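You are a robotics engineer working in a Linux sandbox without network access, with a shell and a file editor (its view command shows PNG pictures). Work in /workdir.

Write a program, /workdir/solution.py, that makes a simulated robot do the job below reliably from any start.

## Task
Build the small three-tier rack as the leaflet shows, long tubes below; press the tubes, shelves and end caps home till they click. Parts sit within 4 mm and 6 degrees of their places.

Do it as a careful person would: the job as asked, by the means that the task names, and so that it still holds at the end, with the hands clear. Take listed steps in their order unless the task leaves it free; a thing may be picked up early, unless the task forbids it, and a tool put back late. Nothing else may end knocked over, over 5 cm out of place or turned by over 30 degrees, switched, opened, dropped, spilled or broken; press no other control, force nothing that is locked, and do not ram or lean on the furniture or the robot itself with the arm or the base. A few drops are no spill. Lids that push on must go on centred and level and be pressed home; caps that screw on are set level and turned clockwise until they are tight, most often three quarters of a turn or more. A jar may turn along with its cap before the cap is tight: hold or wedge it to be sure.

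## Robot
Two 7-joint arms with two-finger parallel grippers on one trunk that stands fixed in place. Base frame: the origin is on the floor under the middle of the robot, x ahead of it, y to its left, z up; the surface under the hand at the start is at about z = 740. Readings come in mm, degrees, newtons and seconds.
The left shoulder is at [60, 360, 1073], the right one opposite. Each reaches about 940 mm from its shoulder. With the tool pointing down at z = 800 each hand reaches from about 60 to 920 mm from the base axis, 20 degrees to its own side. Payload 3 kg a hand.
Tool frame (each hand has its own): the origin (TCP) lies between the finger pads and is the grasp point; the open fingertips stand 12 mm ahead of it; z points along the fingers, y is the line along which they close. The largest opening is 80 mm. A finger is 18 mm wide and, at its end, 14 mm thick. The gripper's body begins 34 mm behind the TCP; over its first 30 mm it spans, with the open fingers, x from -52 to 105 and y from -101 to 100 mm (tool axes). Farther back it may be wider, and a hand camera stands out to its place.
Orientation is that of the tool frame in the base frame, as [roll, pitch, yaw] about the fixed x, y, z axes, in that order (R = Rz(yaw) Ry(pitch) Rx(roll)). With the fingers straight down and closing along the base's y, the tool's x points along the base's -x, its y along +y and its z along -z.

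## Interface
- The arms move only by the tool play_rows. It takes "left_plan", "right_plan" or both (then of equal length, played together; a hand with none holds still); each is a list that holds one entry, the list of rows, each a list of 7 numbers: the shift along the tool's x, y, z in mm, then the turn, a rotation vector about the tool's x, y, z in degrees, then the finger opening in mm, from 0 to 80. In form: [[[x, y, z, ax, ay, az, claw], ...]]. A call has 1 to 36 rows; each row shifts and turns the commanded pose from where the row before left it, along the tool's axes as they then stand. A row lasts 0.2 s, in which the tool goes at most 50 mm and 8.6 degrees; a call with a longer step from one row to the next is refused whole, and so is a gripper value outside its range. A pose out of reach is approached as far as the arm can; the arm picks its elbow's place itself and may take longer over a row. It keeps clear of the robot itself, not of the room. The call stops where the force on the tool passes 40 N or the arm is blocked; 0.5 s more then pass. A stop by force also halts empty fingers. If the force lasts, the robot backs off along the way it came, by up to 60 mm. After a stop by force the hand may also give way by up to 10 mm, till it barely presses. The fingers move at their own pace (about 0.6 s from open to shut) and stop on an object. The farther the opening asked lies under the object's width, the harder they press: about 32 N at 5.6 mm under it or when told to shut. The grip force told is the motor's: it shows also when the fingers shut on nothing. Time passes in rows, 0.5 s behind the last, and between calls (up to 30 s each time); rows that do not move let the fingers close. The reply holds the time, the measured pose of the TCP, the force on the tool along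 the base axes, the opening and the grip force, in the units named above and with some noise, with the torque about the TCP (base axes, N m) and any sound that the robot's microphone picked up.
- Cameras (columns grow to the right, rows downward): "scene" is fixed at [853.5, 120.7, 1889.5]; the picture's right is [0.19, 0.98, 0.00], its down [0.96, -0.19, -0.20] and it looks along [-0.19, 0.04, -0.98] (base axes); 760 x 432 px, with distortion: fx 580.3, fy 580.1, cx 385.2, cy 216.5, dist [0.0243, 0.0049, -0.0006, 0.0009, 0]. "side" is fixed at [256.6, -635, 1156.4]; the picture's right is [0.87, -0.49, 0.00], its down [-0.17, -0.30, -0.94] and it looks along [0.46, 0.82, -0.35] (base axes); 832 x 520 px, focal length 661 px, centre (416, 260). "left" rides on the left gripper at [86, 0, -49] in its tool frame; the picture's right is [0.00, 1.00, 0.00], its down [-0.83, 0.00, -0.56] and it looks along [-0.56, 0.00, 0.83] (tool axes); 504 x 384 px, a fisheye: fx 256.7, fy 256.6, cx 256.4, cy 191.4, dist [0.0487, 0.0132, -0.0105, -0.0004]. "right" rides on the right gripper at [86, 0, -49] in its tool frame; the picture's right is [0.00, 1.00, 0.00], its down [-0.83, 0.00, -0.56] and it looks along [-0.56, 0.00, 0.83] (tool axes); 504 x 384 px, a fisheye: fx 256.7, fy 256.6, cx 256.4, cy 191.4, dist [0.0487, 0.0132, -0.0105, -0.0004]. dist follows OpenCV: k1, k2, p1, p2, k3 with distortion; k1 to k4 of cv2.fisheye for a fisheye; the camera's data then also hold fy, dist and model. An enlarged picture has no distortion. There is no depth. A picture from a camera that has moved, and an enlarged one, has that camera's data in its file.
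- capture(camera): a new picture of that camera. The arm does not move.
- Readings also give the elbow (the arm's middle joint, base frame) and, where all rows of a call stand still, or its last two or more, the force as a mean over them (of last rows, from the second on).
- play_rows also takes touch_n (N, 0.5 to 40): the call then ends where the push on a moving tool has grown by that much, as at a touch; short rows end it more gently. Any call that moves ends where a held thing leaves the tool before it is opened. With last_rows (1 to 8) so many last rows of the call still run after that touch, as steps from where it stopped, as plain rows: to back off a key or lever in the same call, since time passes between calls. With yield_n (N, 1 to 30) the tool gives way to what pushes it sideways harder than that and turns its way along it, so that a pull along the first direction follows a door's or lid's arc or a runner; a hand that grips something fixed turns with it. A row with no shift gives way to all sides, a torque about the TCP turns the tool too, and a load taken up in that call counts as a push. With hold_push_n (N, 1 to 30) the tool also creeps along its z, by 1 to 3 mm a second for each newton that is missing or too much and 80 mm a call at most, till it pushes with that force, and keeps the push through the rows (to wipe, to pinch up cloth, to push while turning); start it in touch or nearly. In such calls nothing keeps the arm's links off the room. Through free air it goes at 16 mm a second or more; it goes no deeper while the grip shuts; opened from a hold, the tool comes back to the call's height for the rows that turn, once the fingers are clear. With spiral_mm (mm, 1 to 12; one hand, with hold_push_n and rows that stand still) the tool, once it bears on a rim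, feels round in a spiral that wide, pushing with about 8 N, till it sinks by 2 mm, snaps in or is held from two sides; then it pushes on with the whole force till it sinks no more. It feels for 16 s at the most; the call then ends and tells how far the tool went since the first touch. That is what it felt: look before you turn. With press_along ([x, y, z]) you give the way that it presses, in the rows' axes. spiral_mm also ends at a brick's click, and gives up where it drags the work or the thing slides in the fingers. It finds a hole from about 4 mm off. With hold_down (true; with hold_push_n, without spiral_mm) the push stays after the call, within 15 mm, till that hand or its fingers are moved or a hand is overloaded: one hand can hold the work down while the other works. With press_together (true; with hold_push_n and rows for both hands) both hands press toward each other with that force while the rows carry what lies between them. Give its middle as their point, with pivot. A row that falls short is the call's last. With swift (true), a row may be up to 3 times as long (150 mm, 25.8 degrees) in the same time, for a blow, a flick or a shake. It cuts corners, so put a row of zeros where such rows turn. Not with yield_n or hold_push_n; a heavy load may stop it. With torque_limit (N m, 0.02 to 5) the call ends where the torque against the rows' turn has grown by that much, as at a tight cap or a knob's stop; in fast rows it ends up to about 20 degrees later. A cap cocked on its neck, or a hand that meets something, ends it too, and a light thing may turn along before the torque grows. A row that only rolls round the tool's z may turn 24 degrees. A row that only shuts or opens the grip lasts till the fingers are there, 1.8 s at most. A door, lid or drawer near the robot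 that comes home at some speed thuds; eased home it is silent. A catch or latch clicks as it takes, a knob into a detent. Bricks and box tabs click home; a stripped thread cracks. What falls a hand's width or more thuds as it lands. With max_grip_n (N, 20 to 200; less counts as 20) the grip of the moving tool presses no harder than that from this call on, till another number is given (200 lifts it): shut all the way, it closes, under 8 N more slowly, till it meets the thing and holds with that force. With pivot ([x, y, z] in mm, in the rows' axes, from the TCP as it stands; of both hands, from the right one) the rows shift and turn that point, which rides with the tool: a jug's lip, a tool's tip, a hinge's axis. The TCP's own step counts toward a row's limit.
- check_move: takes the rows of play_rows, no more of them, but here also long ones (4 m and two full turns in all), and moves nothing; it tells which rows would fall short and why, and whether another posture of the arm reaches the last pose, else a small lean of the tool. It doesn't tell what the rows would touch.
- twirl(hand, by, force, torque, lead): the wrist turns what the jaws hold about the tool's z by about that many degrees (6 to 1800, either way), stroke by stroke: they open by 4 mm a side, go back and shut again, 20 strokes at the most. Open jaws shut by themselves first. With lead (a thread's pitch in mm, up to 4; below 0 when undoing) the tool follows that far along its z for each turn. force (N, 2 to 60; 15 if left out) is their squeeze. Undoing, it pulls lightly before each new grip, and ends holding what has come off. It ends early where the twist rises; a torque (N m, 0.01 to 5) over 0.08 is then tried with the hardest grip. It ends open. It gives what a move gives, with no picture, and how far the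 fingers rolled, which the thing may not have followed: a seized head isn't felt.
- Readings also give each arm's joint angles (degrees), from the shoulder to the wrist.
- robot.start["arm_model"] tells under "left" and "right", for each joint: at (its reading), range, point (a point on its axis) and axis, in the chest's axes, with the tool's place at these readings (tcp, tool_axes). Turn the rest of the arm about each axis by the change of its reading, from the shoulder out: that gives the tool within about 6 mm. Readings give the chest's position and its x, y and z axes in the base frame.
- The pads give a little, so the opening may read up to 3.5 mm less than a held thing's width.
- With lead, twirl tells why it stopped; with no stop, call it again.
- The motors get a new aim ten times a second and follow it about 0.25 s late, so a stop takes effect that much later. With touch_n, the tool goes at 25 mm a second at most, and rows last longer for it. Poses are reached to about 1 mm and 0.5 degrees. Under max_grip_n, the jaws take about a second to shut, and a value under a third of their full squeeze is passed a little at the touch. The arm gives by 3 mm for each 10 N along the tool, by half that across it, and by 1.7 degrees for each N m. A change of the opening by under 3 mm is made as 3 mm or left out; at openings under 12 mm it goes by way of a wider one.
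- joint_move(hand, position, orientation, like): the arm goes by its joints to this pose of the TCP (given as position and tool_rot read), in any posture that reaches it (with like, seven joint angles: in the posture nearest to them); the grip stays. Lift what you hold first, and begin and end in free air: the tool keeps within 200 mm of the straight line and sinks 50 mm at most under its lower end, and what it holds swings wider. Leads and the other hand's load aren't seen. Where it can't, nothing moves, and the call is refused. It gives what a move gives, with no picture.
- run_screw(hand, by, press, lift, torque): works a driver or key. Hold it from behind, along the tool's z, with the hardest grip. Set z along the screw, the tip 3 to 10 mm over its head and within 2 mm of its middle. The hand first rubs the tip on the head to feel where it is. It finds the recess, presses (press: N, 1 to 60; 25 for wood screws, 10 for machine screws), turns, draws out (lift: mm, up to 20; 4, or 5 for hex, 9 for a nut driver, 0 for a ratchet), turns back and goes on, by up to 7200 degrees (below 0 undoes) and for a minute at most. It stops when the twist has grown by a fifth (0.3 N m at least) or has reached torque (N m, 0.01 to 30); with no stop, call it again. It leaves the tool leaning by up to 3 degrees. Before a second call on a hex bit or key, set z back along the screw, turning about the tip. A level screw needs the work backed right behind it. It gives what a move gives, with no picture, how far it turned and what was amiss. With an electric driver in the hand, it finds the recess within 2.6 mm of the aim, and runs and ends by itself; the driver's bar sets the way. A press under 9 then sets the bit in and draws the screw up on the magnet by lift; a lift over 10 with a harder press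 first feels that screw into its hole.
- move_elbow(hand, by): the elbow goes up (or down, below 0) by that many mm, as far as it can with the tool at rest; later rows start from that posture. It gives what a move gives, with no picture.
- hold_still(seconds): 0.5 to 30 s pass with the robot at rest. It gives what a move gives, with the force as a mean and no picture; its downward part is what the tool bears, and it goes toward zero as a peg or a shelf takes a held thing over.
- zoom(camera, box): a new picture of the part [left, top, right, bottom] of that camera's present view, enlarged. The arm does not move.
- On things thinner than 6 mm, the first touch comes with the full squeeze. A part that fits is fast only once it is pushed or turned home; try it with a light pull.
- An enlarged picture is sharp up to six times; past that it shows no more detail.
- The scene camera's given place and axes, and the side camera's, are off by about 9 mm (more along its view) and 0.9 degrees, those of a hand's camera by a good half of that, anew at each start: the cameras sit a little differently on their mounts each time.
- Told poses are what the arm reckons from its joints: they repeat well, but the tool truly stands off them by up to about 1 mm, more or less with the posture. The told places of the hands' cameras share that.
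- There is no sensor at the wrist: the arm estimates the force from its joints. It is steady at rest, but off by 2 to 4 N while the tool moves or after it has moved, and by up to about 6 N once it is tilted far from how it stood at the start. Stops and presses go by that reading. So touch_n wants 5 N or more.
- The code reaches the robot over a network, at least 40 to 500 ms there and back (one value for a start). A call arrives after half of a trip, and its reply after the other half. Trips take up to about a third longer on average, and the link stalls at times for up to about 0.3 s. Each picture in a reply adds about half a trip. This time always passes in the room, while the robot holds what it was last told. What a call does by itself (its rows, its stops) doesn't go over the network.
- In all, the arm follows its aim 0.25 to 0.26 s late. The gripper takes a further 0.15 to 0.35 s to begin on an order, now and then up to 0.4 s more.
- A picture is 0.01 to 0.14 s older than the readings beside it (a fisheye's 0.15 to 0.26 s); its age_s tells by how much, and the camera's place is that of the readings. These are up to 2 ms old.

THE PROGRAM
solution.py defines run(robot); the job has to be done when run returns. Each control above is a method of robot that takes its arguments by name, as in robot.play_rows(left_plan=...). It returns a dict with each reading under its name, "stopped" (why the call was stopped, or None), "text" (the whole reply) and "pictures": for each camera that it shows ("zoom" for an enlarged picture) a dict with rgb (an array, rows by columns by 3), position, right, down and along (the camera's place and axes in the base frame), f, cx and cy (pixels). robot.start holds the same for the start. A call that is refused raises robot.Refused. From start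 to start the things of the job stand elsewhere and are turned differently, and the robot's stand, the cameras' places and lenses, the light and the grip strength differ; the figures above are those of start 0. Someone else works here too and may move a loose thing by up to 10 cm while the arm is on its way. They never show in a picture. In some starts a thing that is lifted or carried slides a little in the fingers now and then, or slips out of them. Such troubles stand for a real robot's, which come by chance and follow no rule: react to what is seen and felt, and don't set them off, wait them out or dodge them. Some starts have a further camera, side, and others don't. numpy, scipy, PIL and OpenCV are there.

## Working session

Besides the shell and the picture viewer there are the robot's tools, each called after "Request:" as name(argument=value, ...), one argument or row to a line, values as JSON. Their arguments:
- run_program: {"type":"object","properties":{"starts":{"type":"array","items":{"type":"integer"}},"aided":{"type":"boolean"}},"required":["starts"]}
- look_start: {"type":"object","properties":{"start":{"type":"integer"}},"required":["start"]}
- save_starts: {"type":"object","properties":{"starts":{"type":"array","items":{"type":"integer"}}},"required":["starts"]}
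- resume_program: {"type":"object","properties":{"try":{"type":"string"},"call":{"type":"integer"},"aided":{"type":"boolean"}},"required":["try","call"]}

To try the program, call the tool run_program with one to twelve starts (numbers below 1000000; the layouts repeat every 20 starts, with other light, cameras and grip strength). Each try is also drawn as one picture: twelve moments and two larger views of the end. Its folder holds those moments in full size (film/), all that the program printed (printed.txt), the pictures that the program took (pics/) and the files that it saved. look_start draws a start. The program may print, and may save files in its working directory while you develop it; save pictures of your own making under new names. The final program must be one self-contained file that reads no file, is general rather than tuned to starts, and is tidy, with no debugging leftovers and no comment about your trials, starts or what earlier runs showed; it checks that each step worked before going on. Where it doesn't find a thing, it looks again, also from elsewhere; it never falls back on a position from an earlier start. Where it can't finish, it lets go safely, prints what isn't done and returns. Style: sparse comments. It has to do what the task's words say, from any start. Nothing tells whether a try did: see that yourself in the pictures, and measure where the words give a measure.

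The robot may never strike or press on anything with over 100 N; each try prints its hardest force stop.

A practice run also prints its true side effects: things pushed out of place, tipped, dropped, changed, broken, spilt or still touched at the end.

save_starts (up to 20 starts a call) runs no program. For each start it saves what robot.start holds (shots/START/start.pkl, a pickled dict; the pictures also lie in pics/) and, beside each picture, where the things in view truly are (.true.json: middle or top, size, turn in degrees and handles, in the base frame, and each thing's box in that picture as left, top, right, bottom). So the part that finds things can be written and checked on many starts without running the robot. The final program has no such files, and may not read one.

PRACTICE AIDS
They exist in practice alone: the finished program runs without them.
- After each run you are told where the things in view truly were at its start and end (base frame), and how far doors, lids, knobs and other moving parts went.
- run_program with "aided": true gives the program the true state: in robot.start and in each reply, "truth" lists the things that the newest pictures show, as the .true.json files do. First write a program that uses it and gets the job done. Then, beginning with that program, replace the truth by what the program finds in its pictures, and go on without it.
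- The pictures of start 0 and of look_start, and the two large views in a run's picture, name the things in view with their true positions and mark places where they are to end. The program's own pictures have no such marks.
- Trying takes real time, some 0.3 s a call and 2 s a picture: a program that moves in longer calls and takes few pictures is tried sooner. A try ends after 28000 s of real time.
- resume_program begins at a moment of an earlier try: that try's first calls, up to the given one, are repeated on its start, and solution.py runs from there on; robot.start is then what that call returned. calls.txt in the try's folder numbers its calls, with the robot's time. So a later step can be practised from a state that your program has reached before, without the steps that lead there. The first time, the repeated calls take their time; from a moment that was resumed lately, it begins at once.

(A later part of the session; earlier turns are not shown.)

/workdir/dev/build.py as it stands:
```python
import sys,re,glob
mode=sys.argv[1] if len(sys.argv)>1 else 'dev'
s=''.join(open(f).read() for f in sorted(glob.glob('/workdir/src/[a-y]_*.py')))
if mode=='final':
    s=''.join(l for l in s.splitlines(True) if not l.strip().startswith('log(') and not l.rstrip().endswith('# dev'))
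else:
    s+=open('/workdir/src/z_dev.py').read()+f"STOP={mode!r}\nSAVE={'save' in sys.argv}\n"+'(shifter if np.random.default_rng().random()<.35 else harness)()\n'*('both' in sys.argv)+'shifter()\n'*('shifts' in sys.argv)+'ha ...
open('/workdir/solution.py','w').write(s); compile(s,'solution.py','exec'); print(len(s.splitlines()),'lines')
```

```bash
cd /workdir; python3 dev/build.py final; sed -n 1,735p solution.py
```

```text
1909 lines
"""Builds the three-tier rack with both arms, guided by the hand cameras.

Lengths are in mm, angles in degrees. Poses are 4x4 matrices; a part's origin is the middle of its foot.
"""
from collections import Counter
from dataclasses import dataclass, replace
from itertools import chain, product

import cv2
import numpy as np
from numpy.linalg import inv, norm
from scipy.optimize import least_squares, linear_sum_assignment
from scipy.spatial import KDTree
from scipy.spatial.transform import Rotation


class Trouble(Exception):
    """A step went wrong; it may work after a fresh look."""


class Slipped(Trouble):
    """The load left the fingers."""


# ---------------------------------------------------------------- geometry

def rot(vector):
    return Rotation.from_rotvec(vector, degrees=True).as_matrix()


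def rotvec(R):
    return Rotation.from_matrix(R).as_rotvec(degrees=True)


def frame(position=(0, 0, 0), R=np.eye(3)):
    T = np.eye(4)
    T[:3, :3], T[:3, 3] = R, position
    return T


def flat(x, y, z, yaw=0.0):
    c, s = np.cos(np.radians(yaw)), np.sin(np.radians(yaw))
    return np.array([[c, -s, 0, x], [s, c, 0, y], [0, 0, 1, z], [0, 0, 0, 1]])


def raised(T, dz):
    return flat(0, 0, dz) @ T


def twist(six):
    return frame(six[:3], rot(six[3:]))


def untwist(T):
    return np.r_[T[:3, 3], rotvec(T[:3, :3])]


def apply(T, points):
    return np.asarray(points, float) @ T[:3, :3].T + T[:3, 3]


def apply_each(poses, points):
    return np.asarray(points, float) @ poses[:, :3, :3].transpose(0, 2, 1) + poses[:, None, :3, 3]


def unit(v):
    return v / np.maximum(norm(v, axis=-1, keepdims=True), 1e-9)


def wrap(angle, period=360):
    return (angle + period / 2) % period - period / 2


def yaw_of(T):
    return np.degrees(np.arctan2(-T[..., 0, 1], T[..., 1, 1]))


def lean_of(T):
    return np.degrees(np.arccos(np.clip(T[2, 2], -1, 1)))


def down(position, yaw=0.0, tilt=0.0):
    """Tool pose with the fingers down. At yaw 0 the camera is on the robot's side; tilt lowers the camera."""
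    c, s = np.cos(np.radians(tilt)), np.sin(np.radians(tilt))
    return flat(*position, yaw) @ frame(R=[[-c, 0, s], [0, 1, 0], [-s, 0, -c]])


class Round:
    """A cylinder or cone along z. Rims 0 and 1 are its foot and its top."""

    def __init__(self, height, radius, top_radius=None, rims=(0, 1), bore=None):
        self.height, self.r0, self.r1 = height, radius, top_radius or radius
        self.rings = [((0, self.r0), (height, self.r1))[k] for k in rims] + ([(height, bore)] if bore else [])

    def edges(self, eye, step):
        points, tangents = [np.zeros((0, 3))], [np.zeros((0, 3))]
        for z, r in self.rings:
            a = np.linspace(0, 2 * np.pi, int(3 * np.pi * r / step) + 6, endpoint=False)
            points.append(np.c_[r * np.cos(a), r * np.sin(a), a * 0 + z])
            tangents.append(np.c_[-np.sin(a), np.cos(a), a * 0])
        grazing = (self.r0 + (self.r1 - self.r0) * eye[2] / self.height) / max(norm(eye[:2]), 1e-6)
        if abs(grazing) < 1:
            n = int(self.height / step) + 1
            for a in np.arctan2(eye[1], eye[0]) + np.arccos(grazing) * np.array([-1, 1]):
                out = np.array([np.cos(a), np.sin(a), 0])
                side = (self.r1 - self.r0) * out + [0, 0, self.height]
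                points.append(self.r0 * out + (np.arange(n)[:, None] + 0.5) / n * side)
                tangents.append(np.tile(unit(side), (n, 1)))
        return np.vstack(points), np.vstack(tangents)

    def hides(self, points, eye, grow):
        ray = eye - points
        dz = np.where(abs(ray[:, 2]) < 1e-9, 1e-9, ray[:, 2])
        a, b = (-grow - points[:, 2]) / dz, (self.height + grow - points[:, 2]) / dz
        lo, hi = np.maximum(np.minimum(a, b), 0), np.minimum(np.maximum(a, b), 1)
        nearest = -(points[:, :2] * ray[:, :2]).sum(1) / np.maximum((ray[:, :2] ** 2).sum(1), 1e-9)
        hit = np.zeros(len(points), bool)
        for t in (lo, hi, np.clip(nearest, lo, hi)):
            q = points + t[:, None] * ray
            hit |= np.hypot(q[:, 0], q[:, 1]) < self.r0 + (self.r1 - self.r0) * q[:, 2] / self.height + grow
        return hit & (lo < hi)


class Box:
    """A box; only its edges along the given axes are looked for in pictures."""

    def __init__(self, lo, hi, axes=(0, 1, 2)):
        self.lo, self.hi, self.axes = np.minimum(lo, hi) * 1.0, np.maximum(lo, hi) * 1.0, axes

    def corners(self):
        return np.array(list(product(*zip(self.lo, self.hi))))

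    def edges(self, eye, step):
        points, tangents = [np.zeros((0, 3))], [np.zeros((0, 3))]
        for k, a, b in product(self.axes, (self.lo, self.hi), (self.lo, self.hi)):
            n = int((self.hi[k] - self.lo[k]) / step / 2) + 1
            line = np.zeros((n, 3))
            line[:, k] = self.lo[k] + (np.arange(n) + 0.5) / n * (self.hi[k] - self.lo[k])
            line[:, k - 1], line[:, k - 2] = a[k - 1], b[k - 2]
            points.append(line)
            tangents.append(np.tile(np.eye(3)[k], (n, 1)))
        return np.vstack(points), np.vstack(tangents)

    def hides(self, points, eye, grow):
        ray = np.where(abs(eye - points) < 1e-9, 1e-9, eye - points)
        a, b = (self.lo - grow - points) / ray, (self.hi + grow - points) / ray
        return np.maximum(np.minimum(a, b).max(1), 0) < np.minimum(np.maximum(a, b).min(1), 1)

    def distance(self, points):
        beyond = np.maximum(self.lo - points, points - self.hi)
        return norm(np.maximum(beyond, 0), axis=-1) + np.minimum(beyond.max(-1), 0)

    def surface(self, step=14):
        axes = [np.linspace(a, b, int(np.ceil((b - a) / step)) + 1) for a, b in zip(self.lo, self.hi)]
        points = np.stack(np.meshgrid(*axes), -1).reshape(-1, 3)
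        return points[self.distance(points) > -1e-6]


def placed(model, T):
    """A model is a list of (solid, pose)."""
    return [(solid, T @ pose) for solid, pose in model]


def hidden(model, points, eye, grow):
    hit = np.zeros(len(points), bool)
    for solid, pose in model:
        back = inv(pose)
        hit |= solid.hides(apply(back, points), apply(back, eye), grow)
    return hit


# ---------------------------------------------------------------- the parts

HERE, UP = np.eye(4), np.array([0.0, 0.0, 1.0])
TABLE = 740.0
SOCKETS = [(105 * i, 52 * j) for i in (-1, 1) for j in (-1, 1)]
SOCKET_HEIGHT, SOCKET_DEPTH, CLOTH_HEIGHT, CAP_DEPTH = 38, 14, 24, 5
HOLES = [(48 * i - 72, 24 * j) for j in (-1, 1) for i in range(4)]
HOLE_FLOOR = 5


@dataclass(eq=False)
class Kind:
    name: str
    model: list
    size: tuple
    dark: bool = False

    def __post_init__(self):
        x, y, self.height = self.size
        self.box = Box((-x / 2, -y / 2, 0), (x / 2, y / 2, self.height))
        self.surface = self.box.surface()


def shelf_kind(name):
    along_x = rot([0, 90, 0])
    model = [(Round(SOCKET_HEIGHT, 9, bore=6.5), flat(x, y, 0)) for x, y in SOCKETS]
    model += [(Box((-82.8, -52, CLOTH_HEIGHT - 1), (82.8, 52, CLOTH_HEIGHT), axes=(1,)), HERE)]
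    for s in (-1, 1):
        model += [(Box((-4, -52, 7), (4, 52, 31.5), axes=()), flat(105 * s, 0, 0)),
                  (Round(210, 4, rims=()), frame((-105, 52 * s, 19), along_x)),
                  (Round(165.6, 4.8, rims=()), frame((-82.8, 52 * s, 19), along_x))]
    return Kind(name, model, (228, 122, SOCKET_HEIGHT))


def tube_kind(name, length):
    model = [(Round(length - 2, 5, rims=(0,)), flat(0, 0, 1)), (Round(1, 5, 4, rims=(1,)), flat(0, 0, length - 1))]
    return Kind(name, model, (10, 10, length))


BLACK, BLUE, RED = (shelf_kind(colour + " shelf") for colour in ("black", "blue", "red"))
LONG, SHORT = tube_kind("long tube", 125), tube_kind("short tube", 90)
PANEL = Kind("side panel", [(Round(52, 9, bore=7), flat(0, 52 * s, 0)) for s in (-1, 1)]
             + [(Box((-1.5, -44, 0), (1.5, 44, 52), axes=(1,)), HERE)], (18, 122, 52), dark=True)
CAP = Kind("end cap", [(Round(15, 12), HERE), (Round(5, 12, 7.2, rims=(1,)), flat(0, 0, 15))], (24, 24, 20), dark=True)
BLOCK = Kind("tube block", [(Box((-100, -46, 0), (100, 46, 26)), HERE)], (200, 92, 26))
SHELVES, TUBES, ROUND, SMALL = (BLACK, BLUE, RED), (LONG, SHORT), (LONG, SHORT, CAP), (LONG, SHORT, CAP, PANEL)


def resting(kind, lean):
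    """The pose of a part that rests over the origin with its top leaning toward x."""
    if not lean:
        return HERE
    T = frame(R=rot([0, lean, 0])) @ flat(0, 0, -kind.height / 2)
    return raised(T, -min(apply(pose, solid.edges(UP, 1)[0])[:, 2].min() for solid, pose in placed(kind.model, T)))


@dataclass(eq=False)
class Part:
    kind: Kind
    T: np.ndarray

    @property
    def xy(self):
        return apply(self.T, UP * self.kind.height / 2)[:2]

    @property
    def lean(self):
        return round(lean_of(self.T))

    @property
    def stand(self):
        """The level pose under a part that rests."""
        return self.T @ inv(resting(self.kind, self.lean))

    @property
    def model(self):
        return placed(self.kind.model, self.T)

    @property
    def surface(self):
        return apply(self.T, self.kind.surface)

    def at_rest(self, floor):
        """The part as it is likely to stand or lie once let go; all but a cap look the same upside down."""
        axis = self.T[:3, 2] * (1 if self.kind is CAP or self.T[2, 2] > 0 else -1)
        if axis[2] > 0.7:
            return Part(self.kind, flat(*self.xy, floor, yaw_of(self.T)))
        return Part(self.kind, flat(*self.xy, floor, np.degrees(np.arctan2(axis[1], axis[0]))) @ resting(self.kind, 90))

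    def near(self, other, distance):
        return self.kind is other.kind and norm(self.xy - other.xy) < distance


def models(parts):
    return [solid for part in parts for solid in part.model]


# ---------------------------------------------------------------- fitting models to pictures

def finger_boxes(opening):
    half = opening / 2
    return [box for s in (-1, 1) for box in (Box((-10, s * half, -12), (10, s * (half + 15), 12)),
                                             Box((-12, s * (half + 2), -36), (12, s * (half + 28), -10)))]


def camera_pose(picture):
    axes = np.c_[picture["right"], picture["down"], picture["along"]]
    return frame(picture["position"], Rotation.from_matrix(axes).as_matrix())


def project(picture, camera, points):
    p = (np.asarray(points, float) - camera[:3, 3]) @ camera[:3, :3]
    if picture.get("model") == "fisheye":
        r = np.maximum(np.hypot(p[..., 0], p[..., 1]), 1e-9)
        angle = np.arctan2(r, p[..., 2])
        gain = angle * np.polyval([*picture["dist"][::-1], 1], np.minimum(angle, 1.35) ** 2) / r
    else:
        gain = 1 / np.maximum(p[..., 2], 1e-6)
    return np.stack([picture["cx"] + picture["f"] * p[..., 0] * gain,
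                     picture["cy"] + picture.get("fy", picture["f"]) * p[..., 1] * gain], -1)


def remounted(camera, tool, error):
    """The camera pose with its mounting error (shift and turn in the tool's axes) taken in."""
    axes = tool[:3, :3]
    return frame(camera[:3, 3] + axes @ error[:3], rot(axes @ error[3:]) @ camera[:3, :3])


def sample(image, uv):
    uv = uv.astype(np.float32)
    return cv2.remap(image, uv[..., 0], uv[..., 1], cv2.INTER_LINEAR, borderMode=cv2.BORDER_REPLICATE)


class View:
    """A picture from a hand camera. `error` is that hand's own array, so later calibration reaches old views."""

    def __init__(self, picture, tool, opening, error):
        self.picture, self.tool, self.error, self.hand = picture, tool, error, id(error)
        self.told = camera_pose(picture)
        self.image = cv2.GaussianBlur(picture["rgb"].astype(np.float32), (0, 0), 0.9)
        self.fingers = [(box, tool) for box in finger_boxes(opening)]

    @property
    def camera(self):
        return remounted(self.told, self.tool, self.error)

    @property
    def eye(self):
        return self.camera[:3, 3]

    def project(self, points):
        return project(self.picture, self.camera, points)

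    def scale(self, points):
        """Pixels per mm."""
        return self.picture["f"] / norm(points - self.eye, axis=-1)

    def inside(self, uv):
        return ((uv > 3) & (uv < np.array(self.image.shape[1::-1]) - 4)).all(-1)

    def sees(self, points):
        """Whether the points lie in the picture, away from the gripper."""
        ray = (points - self.eye) @ self.tool[:3, :3]
        return self.inside(self.project(points)) & (-ray[..., 0] < 1.19 * ray[..., 2])

    def outline(self, model, T, blockers=(), silhouette=False, across=(0, 0, 0)):
        """Visible edge points and their tangents in the model's frame, but for the edges that run along `across`.

        The tangents of a silhouette all run the same way round.
        """
        back, eye = inv(T), self.eye
        points, tangents = [], []
        for solid, pose in model:
            p, t = solid.edges(apply(inv(pose) @ back, eye), 2.0)
            points.append(apply(pose, p))
            tangents.append(t @ pose[:3, :3].T)
        points, tangents = np.vstack(points), np.vstack(tangents)
        keep = self.inside(self.project(apply(T, points))) & (abs(tangents @ across) < 0.9)
        points, tangents, own_eye = points[keep], tangents[keep], apply(back, eye)
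        keep = ~hidden(model, points, own_eye, -0.12)
        keep &= ~hidden([*self.fingers, *blockers], apply(T, points), eye, 1.5)
        if silhouette:
            aside = unit(np.cross(points - own_eye, tangents))
            covered = [hidden(model, own_eye + 3 * (points + s * aside - own_eye), own_eye, 0) for s in (-1, 1)]
            keep &= ~(covered[0] & covered[1])
            tangents[covered[0]] *= -1
        return points[keep], tangents[keep]

    def normals(self, points, tangents):
        uv = self.project(points)
        return uv, unit(self.project(points + 0.2 * tangents) - uv)[:, ::-1] * [1, -1]

    def edges_near(self, T, points, tangents, reach, dark=False):
        """For each model point the likeliest picture edge within `reach` pixels: place, normal and weight."""
        uv, normal = self.normals(apply(T, points), tangents @ T[:3, :3].T)
        offsets = np.arange(-reach - 1, reach + 1.01, 0.5)
        across = uv[:, None] + offsets[:, None] * normal[:, None]
        along = (normal[:, ::-1] * [1, -1])[:, None]
        profile = sum(sample(self.image, across + k * along) for k in (-1.2, 0, 1.2)) / 3
        change = profile[:, 2:] - profile[:, :-2]
        slope = norm(change, axis=2) * (change.sum(2) > 0 if dark else 1)
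        a, b, c, offsets = slope[:, :-2], slope[:, 1:-1], slope[:, 2:], offsets[2:-2]
        merit = np.where((b >= a) & (b > c), b / (b + 8) * np.exp(-0.5 * (offsets / reach) ** 2), 0)
        best = np.arange(len(uv)), merit.argmax(1)
        a, b, c, found = a[best], b[best], c[best], merit[best] > 0
        offset = found * (offsets[best[1]] + 0.25 * (a - c) / np.minimum(a - 2 * b + c, -1e-6))
        return uv + offset[:, None] * normal, normal, found * b ** 2 / (b ** 2 + 16)
< truncated lines 380-455 >
...s an upright thing near T."""
    step = max(span / 6, 1.0)
    sigma = (3, 3, 0.3, 0.02, 0.02, 2 if turn else 0.01)
    guesses = [T] + slide(views[0], model, T, span, step, steps(turn, step), count, **outline)
    T, quality = likeliest(fit(views, model, guess, sigma, **outline) for guess in guesses)
    return level(T), quality


def locate_part(views, part, span, turn, **outline):
    """Finds a part near its pose, resting as it does. Returns its pose and how well it is seen."""
    rest, stand = resting(part.kind, part.lean), part.stand
    turn *= part.kind not in ROUND or part.lean % 180 != 0
    T, quality = locate(views, placed(part.kind.model, rest), stand, span, turn, silhouette=part.kind.dark, **outline)
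    return flat(*T[:2, 3], stand[2, 3], yaw_of(T)) @ rest, quality


def agreement(views, part, blockers):
    """How well the pictures show a part, each taken on its own."""
    return np.mean([fit([view], part.kind.model, part.T, (0.7, 0.7, 0.7, 0.02, 0.02, 0.5), (4, 3, 2),
                        blockers=blockers, silhouette=part.kind.dark)[1] for view in views])


def solve_mounting(sightings, model, T, error):
    """Fits a camera's mounting error and the pose of the thing that it saw from several sides."""
    spread = np.array([5, 5, 5, 0.5, 0.5, 0.5, 12, 12, 1.5, 0.05, 0.05, 3])

    def misses(x):
        pose = T @ twist(x[6:])
        return np.concatenate(
            [((project(view.picture, remounted(view.told, view.tool, x[:6]), apply(pose, points)) - uv) * normal).sum(1)
             * np.sqrt(weight) for view, points, uv, normal, weight in sightings] + [3 * x / spread])

    x = least_squares(misses, np.r_[error, np.zeros(6)], loss="soft_l1").x
    return x[:6], level(T @ twist(x[6:]))


def tube_slides(view, kind, T):
    """How far a held tube may have slid down: its side is smooth, so the first sharp edge along it is near its top."""
    slides = np.arange(32, -8, -0.25)
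    middle = apply(T, UP * (kind.height - slides[:, None]))
    uv = view.project(middle + steps(1.5, 0.5)[:, None, None] * view.tool[:3, 1])
    slope = norm(np.diff(sample(view.image, uv).mean(0), axis=0), axis=1) / norm(np.diff(uv[0], axis=0), axis=1)
    first = slides[np.argmax(np.r_[slope, np.inf] > 10)]
    return np.arange(first - 6, first + 3, 0.7) if first > 6 else [0]


def find_held(view, kind, taken, knocked):
    """The pose of a part in the fingers, in the tool's frame. Since it was taken it may have slid down or swung."""
    tool, up, tube = view.tool, taken[:3, 2], kind in TUBES
    model = placed(kind.model, taken)
    slides = tube_slides(view, kind, tool @ taken) if tube else np.arange(-4, 22, 0.7)
    shifts = np.array([[x, y, 0] - dz * up for x in steps(0 if tube else 3, 1) for y in steps(1, 1) for dz in slides])
    swings = [steps(1.2, 0.4)] + [steps(12, 0.4) if tube else steps(20, 2)] * (knocked or not tube)
    guesses = [search(view, model, [tool @ frame(R=rot([0, a, 0])) for a in angles], shifts, 0.7, across=up * tube)[0]
               for angles in swings]
    found = []
    for guess in guesses + [tool] * int(min(slides) < 3):
        T, quality = fit([view], model, guess, (1.2, 0.7, 0.7 if tube else 2, 0.7, 2, 0.5), (5, 4, 3, 2, 2))
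        quality = (quality + fit([view], model, T, [0.01] * 6, (2,), across=up * tube)[1]) / 2
        moved = untwist(inv(tool) @ T)
        found.append((quality - 0.15 * ramp(norm(moved[:3]), 2, 6) - 0.03 * min(abs(moved[4]), 6), quality, T))
    _, quality, T = max(found, key=lambda f: f[0])
    return inv(tool) @ T @ taken, quality

# ---------------------------------------------------------------- finding things on the table

CELL = 3.0
ORIGIN = np.array([220.0, -520.0])
GRID = ORIGIN + CELL * np.stack(np.mgrid[:290, :460], -1)


def cells(xy):
    index = np.round((np.asarray(xy)[..., :2] - ORIGIN) / CELL).astype(int)
    return np.clip(index[..., 0], 0, GRID.shape[0] - 1), np.clip(index[..., 1], 0, GRID.shape[1] - 1)


def grid_at(z):
    return np.dstack([GRID, np.full(GRID.shape[:2], z)])


def footprint(parts, margin):
    mask = np.zeros(GRID.shape[:2], np.uint8)
    for part in parts:
        corners = (apply(part.T, part.kind.box.corners())[:, :2] - ORIGIN) / CELL
        cv2.fillConvexPoly(mask, cv2.convexHull(np.int32(corners[:, ::-1].round())), 1)
    return cv2.dilate(mask, disc(margin)) > 0


def ramp(x, lo, hi):
    return np.clip((x - lo) / (hi - lo), 0, 1)


def disc(radius):
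    return cv2.getStructuringElement(cv2.MORPH_ELLIPSE, (2 * int(radius / CELL) + 1,) * 2)


def stencil(shape, yaw):
    """The mean over the cells where shape(x, y) holds, as a filter kernel."""
    x, y = CELL * np.mgrid[-48:49, -48:49]
    c, s = np.cos(np.radians(yaw)), np.sin(np.radians(yaw))
    mask = shape(abs(c * x + s * y), abs(c * y - s * x))
    return (mask / mask.sum()).astype(np.float32)


def match(terms, yaws):
    """Best score and yaw in each cell; a term is (map, shape, weight)."""
    scores = np.array([sum(weight * cv2.filter2D(image, -1, stencil(shape, yaw)) for image, shape, weight in terms)
                       for yaw in yaws])
    return scores.max(0), np.asarray(yaws)[scores.argmax(0)]


def peaks(score, yaw, floor, apart, most):
    score = score.copy()
    for _ in range(most):
        best = np.unravel_index(score.argmax(), score.shape)
        if score[best] < floor:
            return
        yield flat(*GRID[best], TABLE, yaw[best])
        score[norm(GRID - GRID[best], axis=2) < apart] = -np.inf


def nearest(views, T, count, blockers=()):
    """The wide pictures that show the place best."""
    def rank(view):
        points = T[:3, 3] + [[50, 0, 10], [0, 0, 10], [-50, 0, 10]]
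        seen = view.sees(points) & ~hidden(blockers, points, view.eye, 6)
        return norm(view.eye - T[:3, 3]) + 300 * (~seen).sum()
    return sorted(views, key=rank)[:count]


class Survey:
    """Colour maps of the table, merged from wide pictures."""
    COLOURS = ("table", "dark", "red", "blue", "wood", "other", "green")

    def __init__(self, views, blockers=()):
        self.views, self.blockers, self.layers = views, list(blockers), {}
        hands = {view.hand for view in views}
        tints = {hand: self.table_tint([view for view in views if view.hand == hand]) for hand in hands}
        self.colours = [self.classify(view, tints[view.hand]) for view in views]

    @staticmethod
    def tint(image):
        log = np.log(image + 10)
        return log[..., [0, 2]] - log[..., 1:2]

    def table_tint(self, views):
        ground = grid_at(TABLE)[::3, ::3]
        tints = np.vstack([self.tint(sample(view.image, view.project(ground)))[
            view.sees(ground) & (norm(ground - view.eye, axis=2) < 480)] for view in views])
        greenness = -tints.sum(1)
        centre = np.median(tints[greenness > np.percentile(greenness, 50)], axis=0)
        for _ in range(5):
            centre = np.median(tints[norm(tints - centre, axis=1) < 0.08], axis=0)
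        return centre

    def classify(self, view, table_tint):
        tint = self.tint(view.image) - table_tint
        red, blue = tint[..., 0], tint[..., 1]
        light = view.image.mean(2)
        alike = ramp(norm(tint, axis=2), 0.125, 0.08)
        bare = (alike * (light > 0.5 * np.median(light[alike > 0.5]))).astype(np.float32)
        spread = [cv2.GaussianBlur(cv2.resize(image, None, fx=0.25, fy=0.25, interpolation=cv2.INTER_AREA), (0, 0), 7)
                  for image in (bare * light, bare)]
        around = cv2.resize((spread[0] + 1e-3 * np.median(light)) / (spread[1] + 1e-3), light.shape[::-1])
        dark = ramp(light / around, 0.65, 0.45) * ramp(norm(tint, axis=2), 0.5, 0.35)
        table = alike * (1 - dark)
        wood = ramp(red, 0.12, 0.2) * ramp(blue, -0.06, -0.13)
        layers = table, dark, ramp(red, 0.5, 0.65), ramp(blue, 0.3, 0.42), wood, 1 - table, -(red + blue) / 2
        return np.dstack(layers).astype(np.float16)

    def layer(self, colour, height):
        """How much of that colour the pictures show at that height over the table; near pictures count more."""
        if height not in self.layers:
            points, total, weights = grid_at(TABLE + height), 0, 0
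            for view, colours in zip(self.views, self.colours):
                seen = view.sees(points)
                seen[seen] = ~hidden(self.blockers, points[seen], view.eye, 6)
                weight = np.float32(seen * (400 / norm(points - view.eye, axis=2)) ** 6)[..., None]
                total, weights = total + sample(np.float32(colours), view.project(points)) * weight, weights + weight
            unseen = np.float32([-(name == "green") for name in self.COLOURS])
            self.layers[height] = np.where(weights > 1e-4, total / (weights + 1e-9), unseen)
        return self.layers[height][..., self.COLOURS.index(colour)].copy()

    def nearest(self, T, count):
        return nearest(self.views, T, count, self.blockers)

    def find_large(self, kind, taken):
        """Pose of a shelf or the block, or None."""
        other = self.layer("other", CLOTH_HEIGHT)
        if kind is BLACK:
            colour = other - sum(self.layer(name, CLOTH_HEIGHT) for name in ("red", "blue", "wood"))
        else:
            colour = self.layer({RED: "red", BLUE: "blue", BLOCK: "wood"}[kind], CLOTH_HEIGHT)
        a, b = (98, 44) if kind is BLOCK else (81, 54)
        long, wide = kind.size[0] / 2, kind.size[1] / 2
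        terms = [(colour, lambda x, y: (x < a) & (y < b), 1.0),
                 (other, lambda x, y: (x < long + 22) & (y < wide + 22) & ((x > long + 4) | (y > wide + 4)), -0.7)]
        if kind is BLACK:
            terms += [(other, lambda x, y: (abs(x - 100) < 9) & (y < 58), 0.3)]
        else:
            terms += [(colour, lambda x, y: (x < a + 16) & (y < b + 16) & ((x > a + 4) | (y > b + 4)), -0.5)]
        score, yaw = match(terms, np.arange(0, 180, 5))
        score[taken] = -1
        found = [locate(self.nearest(T, 1), kind.model, T, 15, 7.5, blockers=self.blockers)
                 for T in peaks(score, yaw, 0.3, 60, 3)]
        T, quality = likeliest(found)
        return T if quality > 0.3 else None

    def find_tubes(self, block):
        """The tubes that may stand in the block, likeliest first; each row holds one length."""
        views, rows = self.nearest(block.T, 3), []
        blockers = block.model + self.blockers
        for kind, holes in product(TUBES, (HOLES[:4], HOLES[4:])):
            tubes = [Part(kind, block.T @ flat(x, y, HOLE_FLOOR)) for x, y in holes]
            rows.append([(fit(views, kind.model, tube.T, [1, 1] + [0.01] * 4, (3, 2), blockers=blockers)[1], tube)
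                         for tube in tubes])
        found = max(rows[0] + rows[3], rows[1] + rows[2], key=lambda found: sum(quality for quality, _ in found))
        return [tube for quality, tube in sorted(found, key=lambda f: -f[0]) if quality > 0.1]

    def table_top(self, parts):
        """The cells that are bare table or lie under or between the parts."""
        top = self.layer("table", 0) > 0.5
        rows = top.mean(1) > 0.3 * top.mean(1).max()
        green = cv2.GaussianBlur(self.layer("green", 0), (0, 0), 1)
        top &= np.percentile(green[rows], 80, axis=0) > -0.045
        top |= footprint(parts, 6)
        top = cv2.morphologyEx(top.astype(np.uint8), cv2.MORPH_OPEN, disc(7))
        _, labels, stats, _ = cv2.connectedComponentsWithStats(top)
        top = (labels == 1 + stats[1:, cv2.CC_STAT_AREA].argmax()).astype(np.uint8)
        top = cv2.morphologyEx(np.pad(top, 40), cv2.MORPH_CLOSE, disc(75))[40:-40, 40:-40]
        return top > 0

    def spot(self, kind, lean, terms, allowed, floor, blockers, count):
        """Parts at the best matches of a template, each with a score and how well its outline is seen."""
        score, yaw = match(terms, [0] if kind is CAP else np.arange(0, 180, 4))
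        for T in peaks(np.where(allowed, score, 0), yaw, 0.3 if kind in ROUND else 0.4, 18, 3 * count):
            guess = Part(kind, raised(T, floor) @ resting(kind, lean))
            seen, quality = locate_part(self.nearest(T, 2), guess, 4, 3, blockers=blockers + self.blockers)
            yield quality + score[cells(T[:3, 3])], quality, Part(kind, seen)

    def find_small(self, wanted, allowed, blockers=(), floor=0):
        """Panels and caps in the allowed cells, that high over the table: a few more than wanted, likeliest first."""
        low, middle, high = (self.layer("dark", floor + height) for height in (9, 26, 44))
        tall = np.minimum(np.minimum(low, middle), high)
        standing = [(tall, lambda x, y: np.hypot(x, y - 52) < 7, 0.6), (tall, lambda x, y: (x < 2.5) & (y < 42), 0.4),
                    (tall, lambda x, y: (abs(x - 15) < 4) & (y < 40), -0.3)]
        found = list(self.spot(PANEL, 0, standing, allowed, floor, [*blockers], wanted[PANEL]))
        free = allowed & ~footprint(self.best_apart(found, wanted[PANEL], 0.42), 15)
        grey = free * (self.layer("other", floor + 9) - sum(self.layer(name, floor + 9) for name in ("red", "blue", "wood")))
        lying = [(grey, lambda x, y: (x < 23) & (y < 58), 1.0),
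                 (grey, lambda x, y: (x < 42) & (y < 78) & ((x > 31) | (y > 67)), -1.0)]
        found += self.spot(PANEL, 90, lying, free, floor, [*blockers], wanted[PANEL])
        panels = self.best_apart(found, wanted[PANEL] + 2, 0.25)
        sure = panels[:wanted[PANEL]]
        dot = [(low, lambda x, y: np.hypot(x, y) < 10, 1.0), (low, lambda x, y: abs(np.hypot(x, y) - 23) < 3, -1.0)]
        found = self.spot(CAP, 0, dot, allowed & ~footprint(sure, 9), floor, [*blockers, *models(sure)], wanted[CAP])
        return panels + self.best_apart(found, wanted[CAP] + 2, 0.2)

    def find_lying(self, tube, allowed, blockers):
        other, half = self.layer("other", 5) - self.layer("dark", 5), tube.height / 2
        stroke = [(other, lambda x, y: (x < half - 3) & (y < 3.5), 1.0),
                  (other, lambda x, y: (x < half) & (abs(y - 15) < 4), -1.0)]
        return self.best_apart(self.spot(tube, 90, stroke, allowed, 0, blockers, 1), 2, 0.3)

    @staticmethod
    def best_apart(found, count, floor):
        parts = []
        for _, quality, part in sorted(found, key=lambda f: -f[0]):
            inner = (part.surface + part.surface.mean(0)) / 2
            clash = any(other.kind.box.distance(apply(inv(other.T), inner)).min() < 0 for other in parts)
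            if quality > floor and not clash and len(parts) < count:
                parts.append(part)
        return parts


# ---------------------------------------------------------------- the arms

UPPER_ARM, FOREARM, HAND_LENGTH, WRIST_OFFSET = 326.6, 392.8, 207.0, 88.0
FOREARM_BALLS = np.array([(0, 0, 66), (0, 75, 60), (75, 75, 56), (150, 55, 56), (220, 0, 72)])
HAND_BOXES = [Box((-36, -102, -125), (36, 102, -34)), Box((-54, -35, -125), (-30, 35, -42)),
              Box((30, -9, -115), (80, 9, -55)), Box((66, -16, -76), (107, 16, -34)), Box((-62, -62, -300), (62, 62, -115))]
```

Request:
run_program(
  starts=[128,129,130,131,132,133],
)

```text
start 128: the program ran to its end; ended at 1033 s after 509 calls; force stops 0; side effects: none; picture: runs/039_start128/film.png
truly, at the start (base frame, mm): black rack shelf middle [760.0, 138.0, 759.0], turned -97.0 degrees; stiff side panel middle [504.0, -229.0, 766.0], turned -13.0 degrees; stiff side panel middle [633.0, -305.0, 766.0], turned 109.0 degrees; stiff side panel middle [682.0, -61.0, 766.0], turned 179.0 degrees; stiff side panel middle [518.0, -84.0, 766.0], turned -176.0 degrees; long rack tube middle [835.0, -92.0, 807.0], turned -82.0 degrees; long rack tube middle [842.0, -140.0, 807.0], turned -82.0 degrees; long rack tube middle [848.0, -187.0, 807.0], turned -82.0 degrees; long rack tube middle [855.0, -235.0, 807.0], turned -82.0 degrees; blue rack shelf middle [763.0, 460.0, 759.0], turned -112.0 degrees; short rack tube middle [788.0, -99.0, 790.0], turned -82.0 degrees; short rack tube middle [794.0, -146.0, 790.0], turned -82.0 degrees; short rack tube middle [801.0, -194.0, 790.0], turned -82.0 degrees; short rack tube middle [807.0, -241.0, 790.0], turned -82.0 degrees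; red rack shelf middle [543.0, 474.0, 759.0], turned -86.0 degrees; end cap middle [545.0, 311.0, 750.0], turned 164.0 degrees
truly, at the end (base frame, mm): black rack shelf middle [567.0, -21.0, 759.0], turned -91.0 degrees; stiff side panel middle [565.0, -126.0, 804.0], turned -92.0 degrees; stiff side panel middle [565.0, -126.0, 939.0], turned 89.0 degrees; stiff side panel middle [570.0, 84.0, 804.0], turned -91.0 degrees; stiff side panel middle [570.0, 84.0, 939.0], turned -91.0 degrees; long rack tube middle [513.0, -125.0, 827.0], turned -71.0 degrees; long rack tube middle [617.0, -127.0, 827.0], turned -110.0 degrees; long rack tube middle [518.0, 85.0, 827.0], turned -80.0 degrees; long rack tube middle [622.0, 83.0, 827.0], turned -91.0 degrees; blue rack shelf middle [567.0, -21.0, 894.0], turned -91.0 degrees; short rack tube middle [513.0, -125.0, 944.0], turned -81.0 degrees; short rack tube middle [617.0, -127.0, 944.0], turned -122.0 degrees; short rack tube middle [518.0, 85.0, 944.0], turned -101.0 degrees; short rack tube middle [622.0, 83.0, 944.0], turned -102.0 degrees; red rack shelf middle [567.0, -21.0, 994.0], turned -91.0 degrees; end cap middle [622.0, 83.0, 1018.0], turned 153.0 degrees
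Trouble: the end cap isn't where it was
Trouble: the end cap won't go onto its seat
The rack is built.

start 129: the program ran to its end; ended at 947 s after 433 calls; force stops 1, the hardest at 40 N; side effects: none; picture: runs/039_start129/film.png
truly, at the start (base frame, mm): black rack shelf middle [718.0, 189.0, 759.0], turned 59.0 degrees; stiff side panel middle [667.0, -140.0, 766.0], turned 179.0 degrees; stiff side panel middle [527.0, -12.0, 766.0], turned -84.0 degrees; stiff side panel middle [530.0, -222.0, 766.0], turned -76.0 degrees; stiff side panel middle [556.0, -141.0, 766.0], turned -116.0 degrees; long rack tube middle [832.0, -36.0, 807.0], turned -113.0 degrees; long rack tube middle [814.0, -80.0, 807.0], turned -113.0 degrees; long rack tube middle [795.0, -124.0, 807.0], turned -113.0 degrees; long rack tube middle [777.0, -169.0, 807.0], turned -113.0 degrees; blue rack shelf middle [886.0, 531.0, 759.0], turned 179.0 degrees; short rack tube middle [788.0, -17.0, 790.0], turned -113.0 degrees; short rack tube middle [770.0, -62.0, 790.0], turned -113.0 degrees; short rack tube middle [751.0, -106.0, 790.0], turned -113.0 degrees; short rack tube middle [732.0, -150.0, 790.0], turned -113.0 degrees; red rack shelf middle [541.0, 520.0, 759.0], turned 85.0 degrees; end cap middle [707.0, 408.0, 750.0], turned -3.0 degrees
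truly, at the end (base frame, mm): black rack shelf middle [524.0, 36.0, 759.0], turned 89.0 degrees; stiff side panel middle [521.0, -69.0, 804.0], turned 89.0 degrees; stiff side panel middle [526.0, 141.0, 804.0], turned -91.0 degrees; stiff side panel middle [523.0, -69.0, 939.0], turned -91.0 degrees; stiff side panel middle [526.0, 141.0, 939.0], turned -91.0 degrees; long rack tube middle [470.0, -68.0, 827.0], turned -90.0 degrees; long rack tube middle [574.0, -70.0, 827.0], turned -112.0 degrees; long rack tube middle [474.0, 142.0, 827.0], turned -80.0 degrees; long rack tube middle [578.0, 140.0, 827.0], turned -102.0 degrees; blue rack shelf middle [524.0, 36.0, 894.0], turned 89.0 degrees; short rack tube middle [470.0, -68.0, 944.0], turned -121.0 degrees; short rack tube middle [574.0, -70.0, 944.0], turned -112.0 degrees; short rack tube middle [578.0, 140.0, 944.0], turned -130.0 degrees; short rack tube middle [474.0, 142.0, 944.0], turned -79.0 degrees; red rack shelf middle [524.0, 36.0, 994.0], turned 89.0 degrees; end cap middle [470.0, -68.0, 1018.0], turned -65.0 degrees
The rack is built.

start 130: the program ran to its end; ended at 1034 s after 517 calls; force stops 0; side effects: none; picture: runs/039_start130/film.png
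truly, at the start (base frame, mm): black rack shelf middle [703.0, 200.0, 759.0], turned 102.0 degrees; stiff side panel middle [523.0, -32.0, 766.0], turned -108.0 degrees; stiff side panel middle [591.0, -98.0, 766.0], turned -94.0 degrees; stiff side panel middle [530.0, 38.0, 766.0], turned 77.0 degrees; stiff side panel middle [530.0, -157.0, 766.0], turned 94.0 degrees; long rack tube middle [783.0, -48.0, 807.0], turned -103.0 degrees; long rack tube middle [773.0, -95.0, 807.0], turned -103.0 degrees; long rack tube middle [762.0, -141.0, 807.0], turned -103.0 degrees; long rack tube middle [751.0, -188.0, 807.0], turned -103.0 degrees; blue rack shelf middle [770.0, 510.0, 759.0], turned -94.0 degrees; short rack tube middle [736.0, -37.0, 790.0], turned -103.0 degrees; short rack tube middle [726.0, -84.0, 790.0], turned -103.0 degrees; short rack tube middle [715.0, -131.0, 790.0], turned -103.0 degrees; short rack tube middle [704.0, -177.0, 790.0], turned -103.0 degrees; red rack shelf middle [545.0, 500.0, 759.0], turned -97.0 degrees; end cap middle [580.0, 218.0, 750.0], turned -136.0 degrees
truly, at the end (base frame, mm): black rack shelf middle [529.0, -35.0, 759.0], turned 89.0 degrees; stiff side panel middle [531.0, 69.0, 804.0], turned -91.0 degrees; stiff side panel middle [527.0, -140.0, 939.0], turned -91.0 degrees; stiff side panel middle [530.0, 70.0, 939.0], turned 89.0 degrees; stiff side panel middle [528.0, -141.0, 804.0], turned 89.0 degrees; long rack tube middle [475.0, -139.0, 827.0], turned -100.0 degrees; long rack tube middle [579.0, -141.0, 827.0], turned -122.0 degrees; long rack tube middle [583.0, 69.0, 827.0], turned -102.0 degrees; long rack tube middle [479.0, 71.0, 827.0], turned -80.0 degrees; blue rack shelf middle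 [529.0, -35.0, 894.0], turned -91.0 degrees; short rack tube middle [479.0, 70.0, 944.0], turned -90.0 degrees; short rack tube middle [583.0, 69.0, 944.0], turned -102.0 degrees; short rack tube middle [580.0, -141.0, 944.0], turned -151.0 degrees; short rack tube middle [476.0, -139.0, 944.0], turned -91.0 degrees; red rack shelf middle [529.0, -35.0, 994.0], turned -91.0 degrees; end cap middle [580.0, -141.0, 1018.0], turned -97.0 degrees
Trouble: the blue shelf isn't where it was
Trouble: the end cap left the fingers
The rack is built.

start 131: the program ran to its end; ended at 975 s after 497 calls; force stops 0; side effects: none; picture: runs/039_start131/film.png
truly, at the start (base frame, mm): black rack shelf middle [610.0, 182.0, 759.0], turned -90.0 degrees; stiff side panel middle [728.0, 117.0, 766.0], turned 23.0 degrees; stiff side panel middle [746.0, -52.0, 766.0], turned -13.0 degrees; stiff side panel middle [434.0, -167.0, 766.0], turned 55.0 degrees; stiff side panel middle [434.0, -52.0, 766.0], turned 79.0 degrees; long rack tube middle [590.0, -61.0, 807.0], turned -92.0 degrees; long rack tube middle [588.0, -109.0, 807.0], turned -92.0 degrees; long rack tube middle [586.0, -157.0, 807.0], turned -92.0 degrees; long rack tube middle [584.0, -205.0, 807.0], turned -92.0 degrees; blue rack shelf middle [696.0, 442.0, 759.0], turned -82.0 degrees; short rack tube middle [542.0, -59.0, 790.0], turned -92.0 degrees; short rack tube middle [540.0, -107.0, 790.0], turned -92.0 degrees; short rack tube middle [538.0, -155.0, 790.0], turned -92.0 degrees; short rack tube middle [536.0, -203.0, 790.0], turned -92.0 degrees; red rack shelf middle [535.0, 475.0, 759.0], turned 94.0 degrees; end cap middle [439.0, 259.0, 750.0], turned -54.0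 degrees
truly, at the end (base frame, mm): black rack shelf middle [510.0, 90.0, 759.0], turned -180.0 degrees; stiff side panel middle [406.0, 90.0, 939.0], turned 0.0 degrees; stiff side panel middle [615.0, 92.0, 804.0], turned 0.0 degrees; stiff side panel middle [616.0, 90.0, 939.0], turned -179.0 degrees; stiff side panel middle [406.0, 90.0, 804.0], turned -180.0 degrees; long rack tube middle [615.0, 143.0, 827.0], turned -59.0 degrees; long rack tube middle [616.0, 39.0, 827.0], turned -110.0 degrees; long rack tube middle [405.0, 142.0, 827.0], turned -68.0 degrees; long rack tube middle [406.0, 38.0, 827.0], turned -59.0 degrees; blue rack shelf middle [510.0, 90.0, 894.0], turned -180.0 degrees; short rack tube middle [616.0, 39.0, 944.0], turned -120.0 degrees; short rack tube middle [615.0, 143.0, 944.0], turned -29.0 degrees; short rack tube middle [405.0, 142.0, 944.0], turned -41.0 degrees; short rack tube middle [406.0, 38.0, 944.0], turned -59.0 degrees; red rack shelf middle [510.0, 90.0, 994.0], turned 1.0 degrees; end cap middle [616.0, 39.0, 1018.0], turned -14.0 degrees
Trouble: the tube block isn't where it was
The rack is built.

start 132: the program ran to its end; ended at 834 s after 402 calls; force stops 0; side effects: none; picture: runs/039_start132/film.png
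truly, at the start (base frame, mm): black rack shelf middle [627.0, 321.0, 759.0], turned 92.0 degrees; stiff side panel middle [674.0, -145.0, 766.0], turned 94.0 degrees; stiff side panel middle [442.0, -122.0, 766.0], turned -80.0 degrees; stiff side panel middle [582.0, -49.0, 766.0], turned 21.0 degrees; stiff side panel middle [594.0, 121.0, 766.0], turned -175.0 degrees; long rack tube middle [754.0, 117.0, 807.0], turned -93.0 degrees; long rack tube middle [751.0, 69.0, 807.0], turned -93.0 degrees; long rack tube middle [749.0, 21.0, 807.0], turned -93.0 degrees; long rack tube middle [747.0, -27.0, 807.0], turned -93.0 degrees; blue rack shelf middle [683.0, 610.0, 759.0], turned -107.0 degrees; short rack tube middle [706.0, 119.0, 790.0], turned -93.0 degrees; short rack tube middle [704.0, 71.0, 790.0], turned -93.0 degrees; short rack tube middle [701.0, 23.0, 790.0], turned -93.0 degrees; short rack tube middle [699.0, -25.0, 790.0], turned -93.0 degrees; red rack shelf middle [475.0, 580.0, 759.0], turned -103.0 degrees; end cap middle [432.0, 414.0, 750.0], turned -169.0 degrees
truly, at the end (base frame, mm): black rack shelf middle [452.0, -21.0, 759.0], turned 90.0 degrees; stiff side panel middle [452.0, -127.0, 804.0], turned 90.0 degrees; stiff side panel middle [453.0, 84.0, 939.0], turned -91.0 degrees; stiff side panel middle [452.0, 85.0, 804.0], turned 90.0 degrees; stiff side panel middle [452.0, -126.0, 939.0], turned -91.0 degrees; long rack tube middle [505.0, 84.0, 827.0], turned -172.0 degrees; long rack tube middle [401.0, 85.0, 827.0], turned 179.0 degrees; long rack tube middle [399.0, -125.0, 827.0], turned -81.0 degrees; long rack tube middle [503.0, -126.0, 827.0], turned -112.0 degrees; blue rack shelf middle [452.0, -21.0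, 894.0], turned 90.0 degrees; short rack tube middle [401.0, 85.0, 944.0], turned -113.0 degrees; short rack tube middle [505.0, 84.0, 944.0], turned -71.0 degrees; short rack tube middle [399.0, -125.0, 944.0], turned -131.0 degrees; short rack tube middle [503.0, -126.0, 944.0], turned -111.0 degrees; red rack shelf middle [452.0, -21.0, 994.0], turned 90.0 degrees; end cap middle [400.0, 84.0, 1018.0], turned 161.0 degrees
The rack is built.

start 133: the program ran to its end; ended at 872 s after 426 calls; force stops 0; side effects: none; picture: runs/039_start133/film.png
truly, at the start (base frame, mm): black rack shelf middle [666.0, 203.0, 759.0], turned -100.0 degrees; stiff side panel middle [519.0, 10.0, 766.0], turned 179.0 degrees; stiff side panel middle [420.0, -131.0, 766.0], turned 153.0 degrees; stiff side panel middle [533.0, -92.0, 766.0], turned 85.0 degrees; stiff side panel middle [432.0, -279.0, 766.0], turned 65.0 degrees; long rack tube middle [707.0, -82.0, 807.0], turned -88.0 degrees; long rack tube middle [709.0, -130.0, 807.0], turned -88.0 degrees; long rack tube middle [711.0, -178.0, 807.0], turned -88.0 degrees; long rack tube middle [712.0, -226.0, 807.0], turned -88.0 degrees; blue rack shelf middle [735.0, 476.0, 759.0], turned 161.0 degrees; short rack tube middle [659.0, -84.0, 790.0], turned -88.0 degrees; short rack tube middle [661.0, -132.0, 790.0], turned -88.0 degrees; short rack tube middle [663.0, -180.0, 790.0], turned -88.0 degrees; short rack tube middle [664.0, -228.0, 790.0], turned -88.0 degrees; red rack shelf middle [456.0, 476.0, 759.0], turned -102.0 degrees; end cap middle [532.0, 171.0, 750.0], turned -34.0 degrees
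truly, at the end (base frame, mm): black rack shelf middle [496.0, -54.0, 759.0], turned -90.0 degrees; stiff side panel middle [496.0, 51.0, 939.0], turned -90.0 degrees; stiff side panel middle [496.0, 51.0, 804.0], turned -90.0 degrees; stiff side panel middle [496.0, -158.0, 939.0], turned 90.0 degrees; stiff side panel middle [495.0, -159.0, 804.0], turned 90.0 degrees; long rack tube middle [548.0, 51.0, 827.0], turned -92.0 degrees; long rack tube middle [444.0, 51.0, 827.0], turned -92.0 degrees; long rack tube middle [547.0, -159.0, 827.0], turned -122.0 degrees; long rack tube middle [443.0, -159.0, 827.0], turned -60.0 degrees; blue rack shelf middle [496.0, -54.0, 894.0], turned 90.0 degrees; short rack tube middle [444.0, -159.0, 944.0], turned -100.0 degrees; short rack tube middle [548.0, -159.0, 944.0], turned -110.0 degrees; short rack tube middle [444.0, 51.0, 944.0], turned 10.0 degrees; short rack tube middle [548.0, 51.0, 944.0], turned -101.0 degrees; red rack shelf middle [496.0, -54.0, 994.0], turned 90.0 degrees; end cap middle [548.0, 51.0, 1018.0], turned 7.0 degrees
The rack is built.
```

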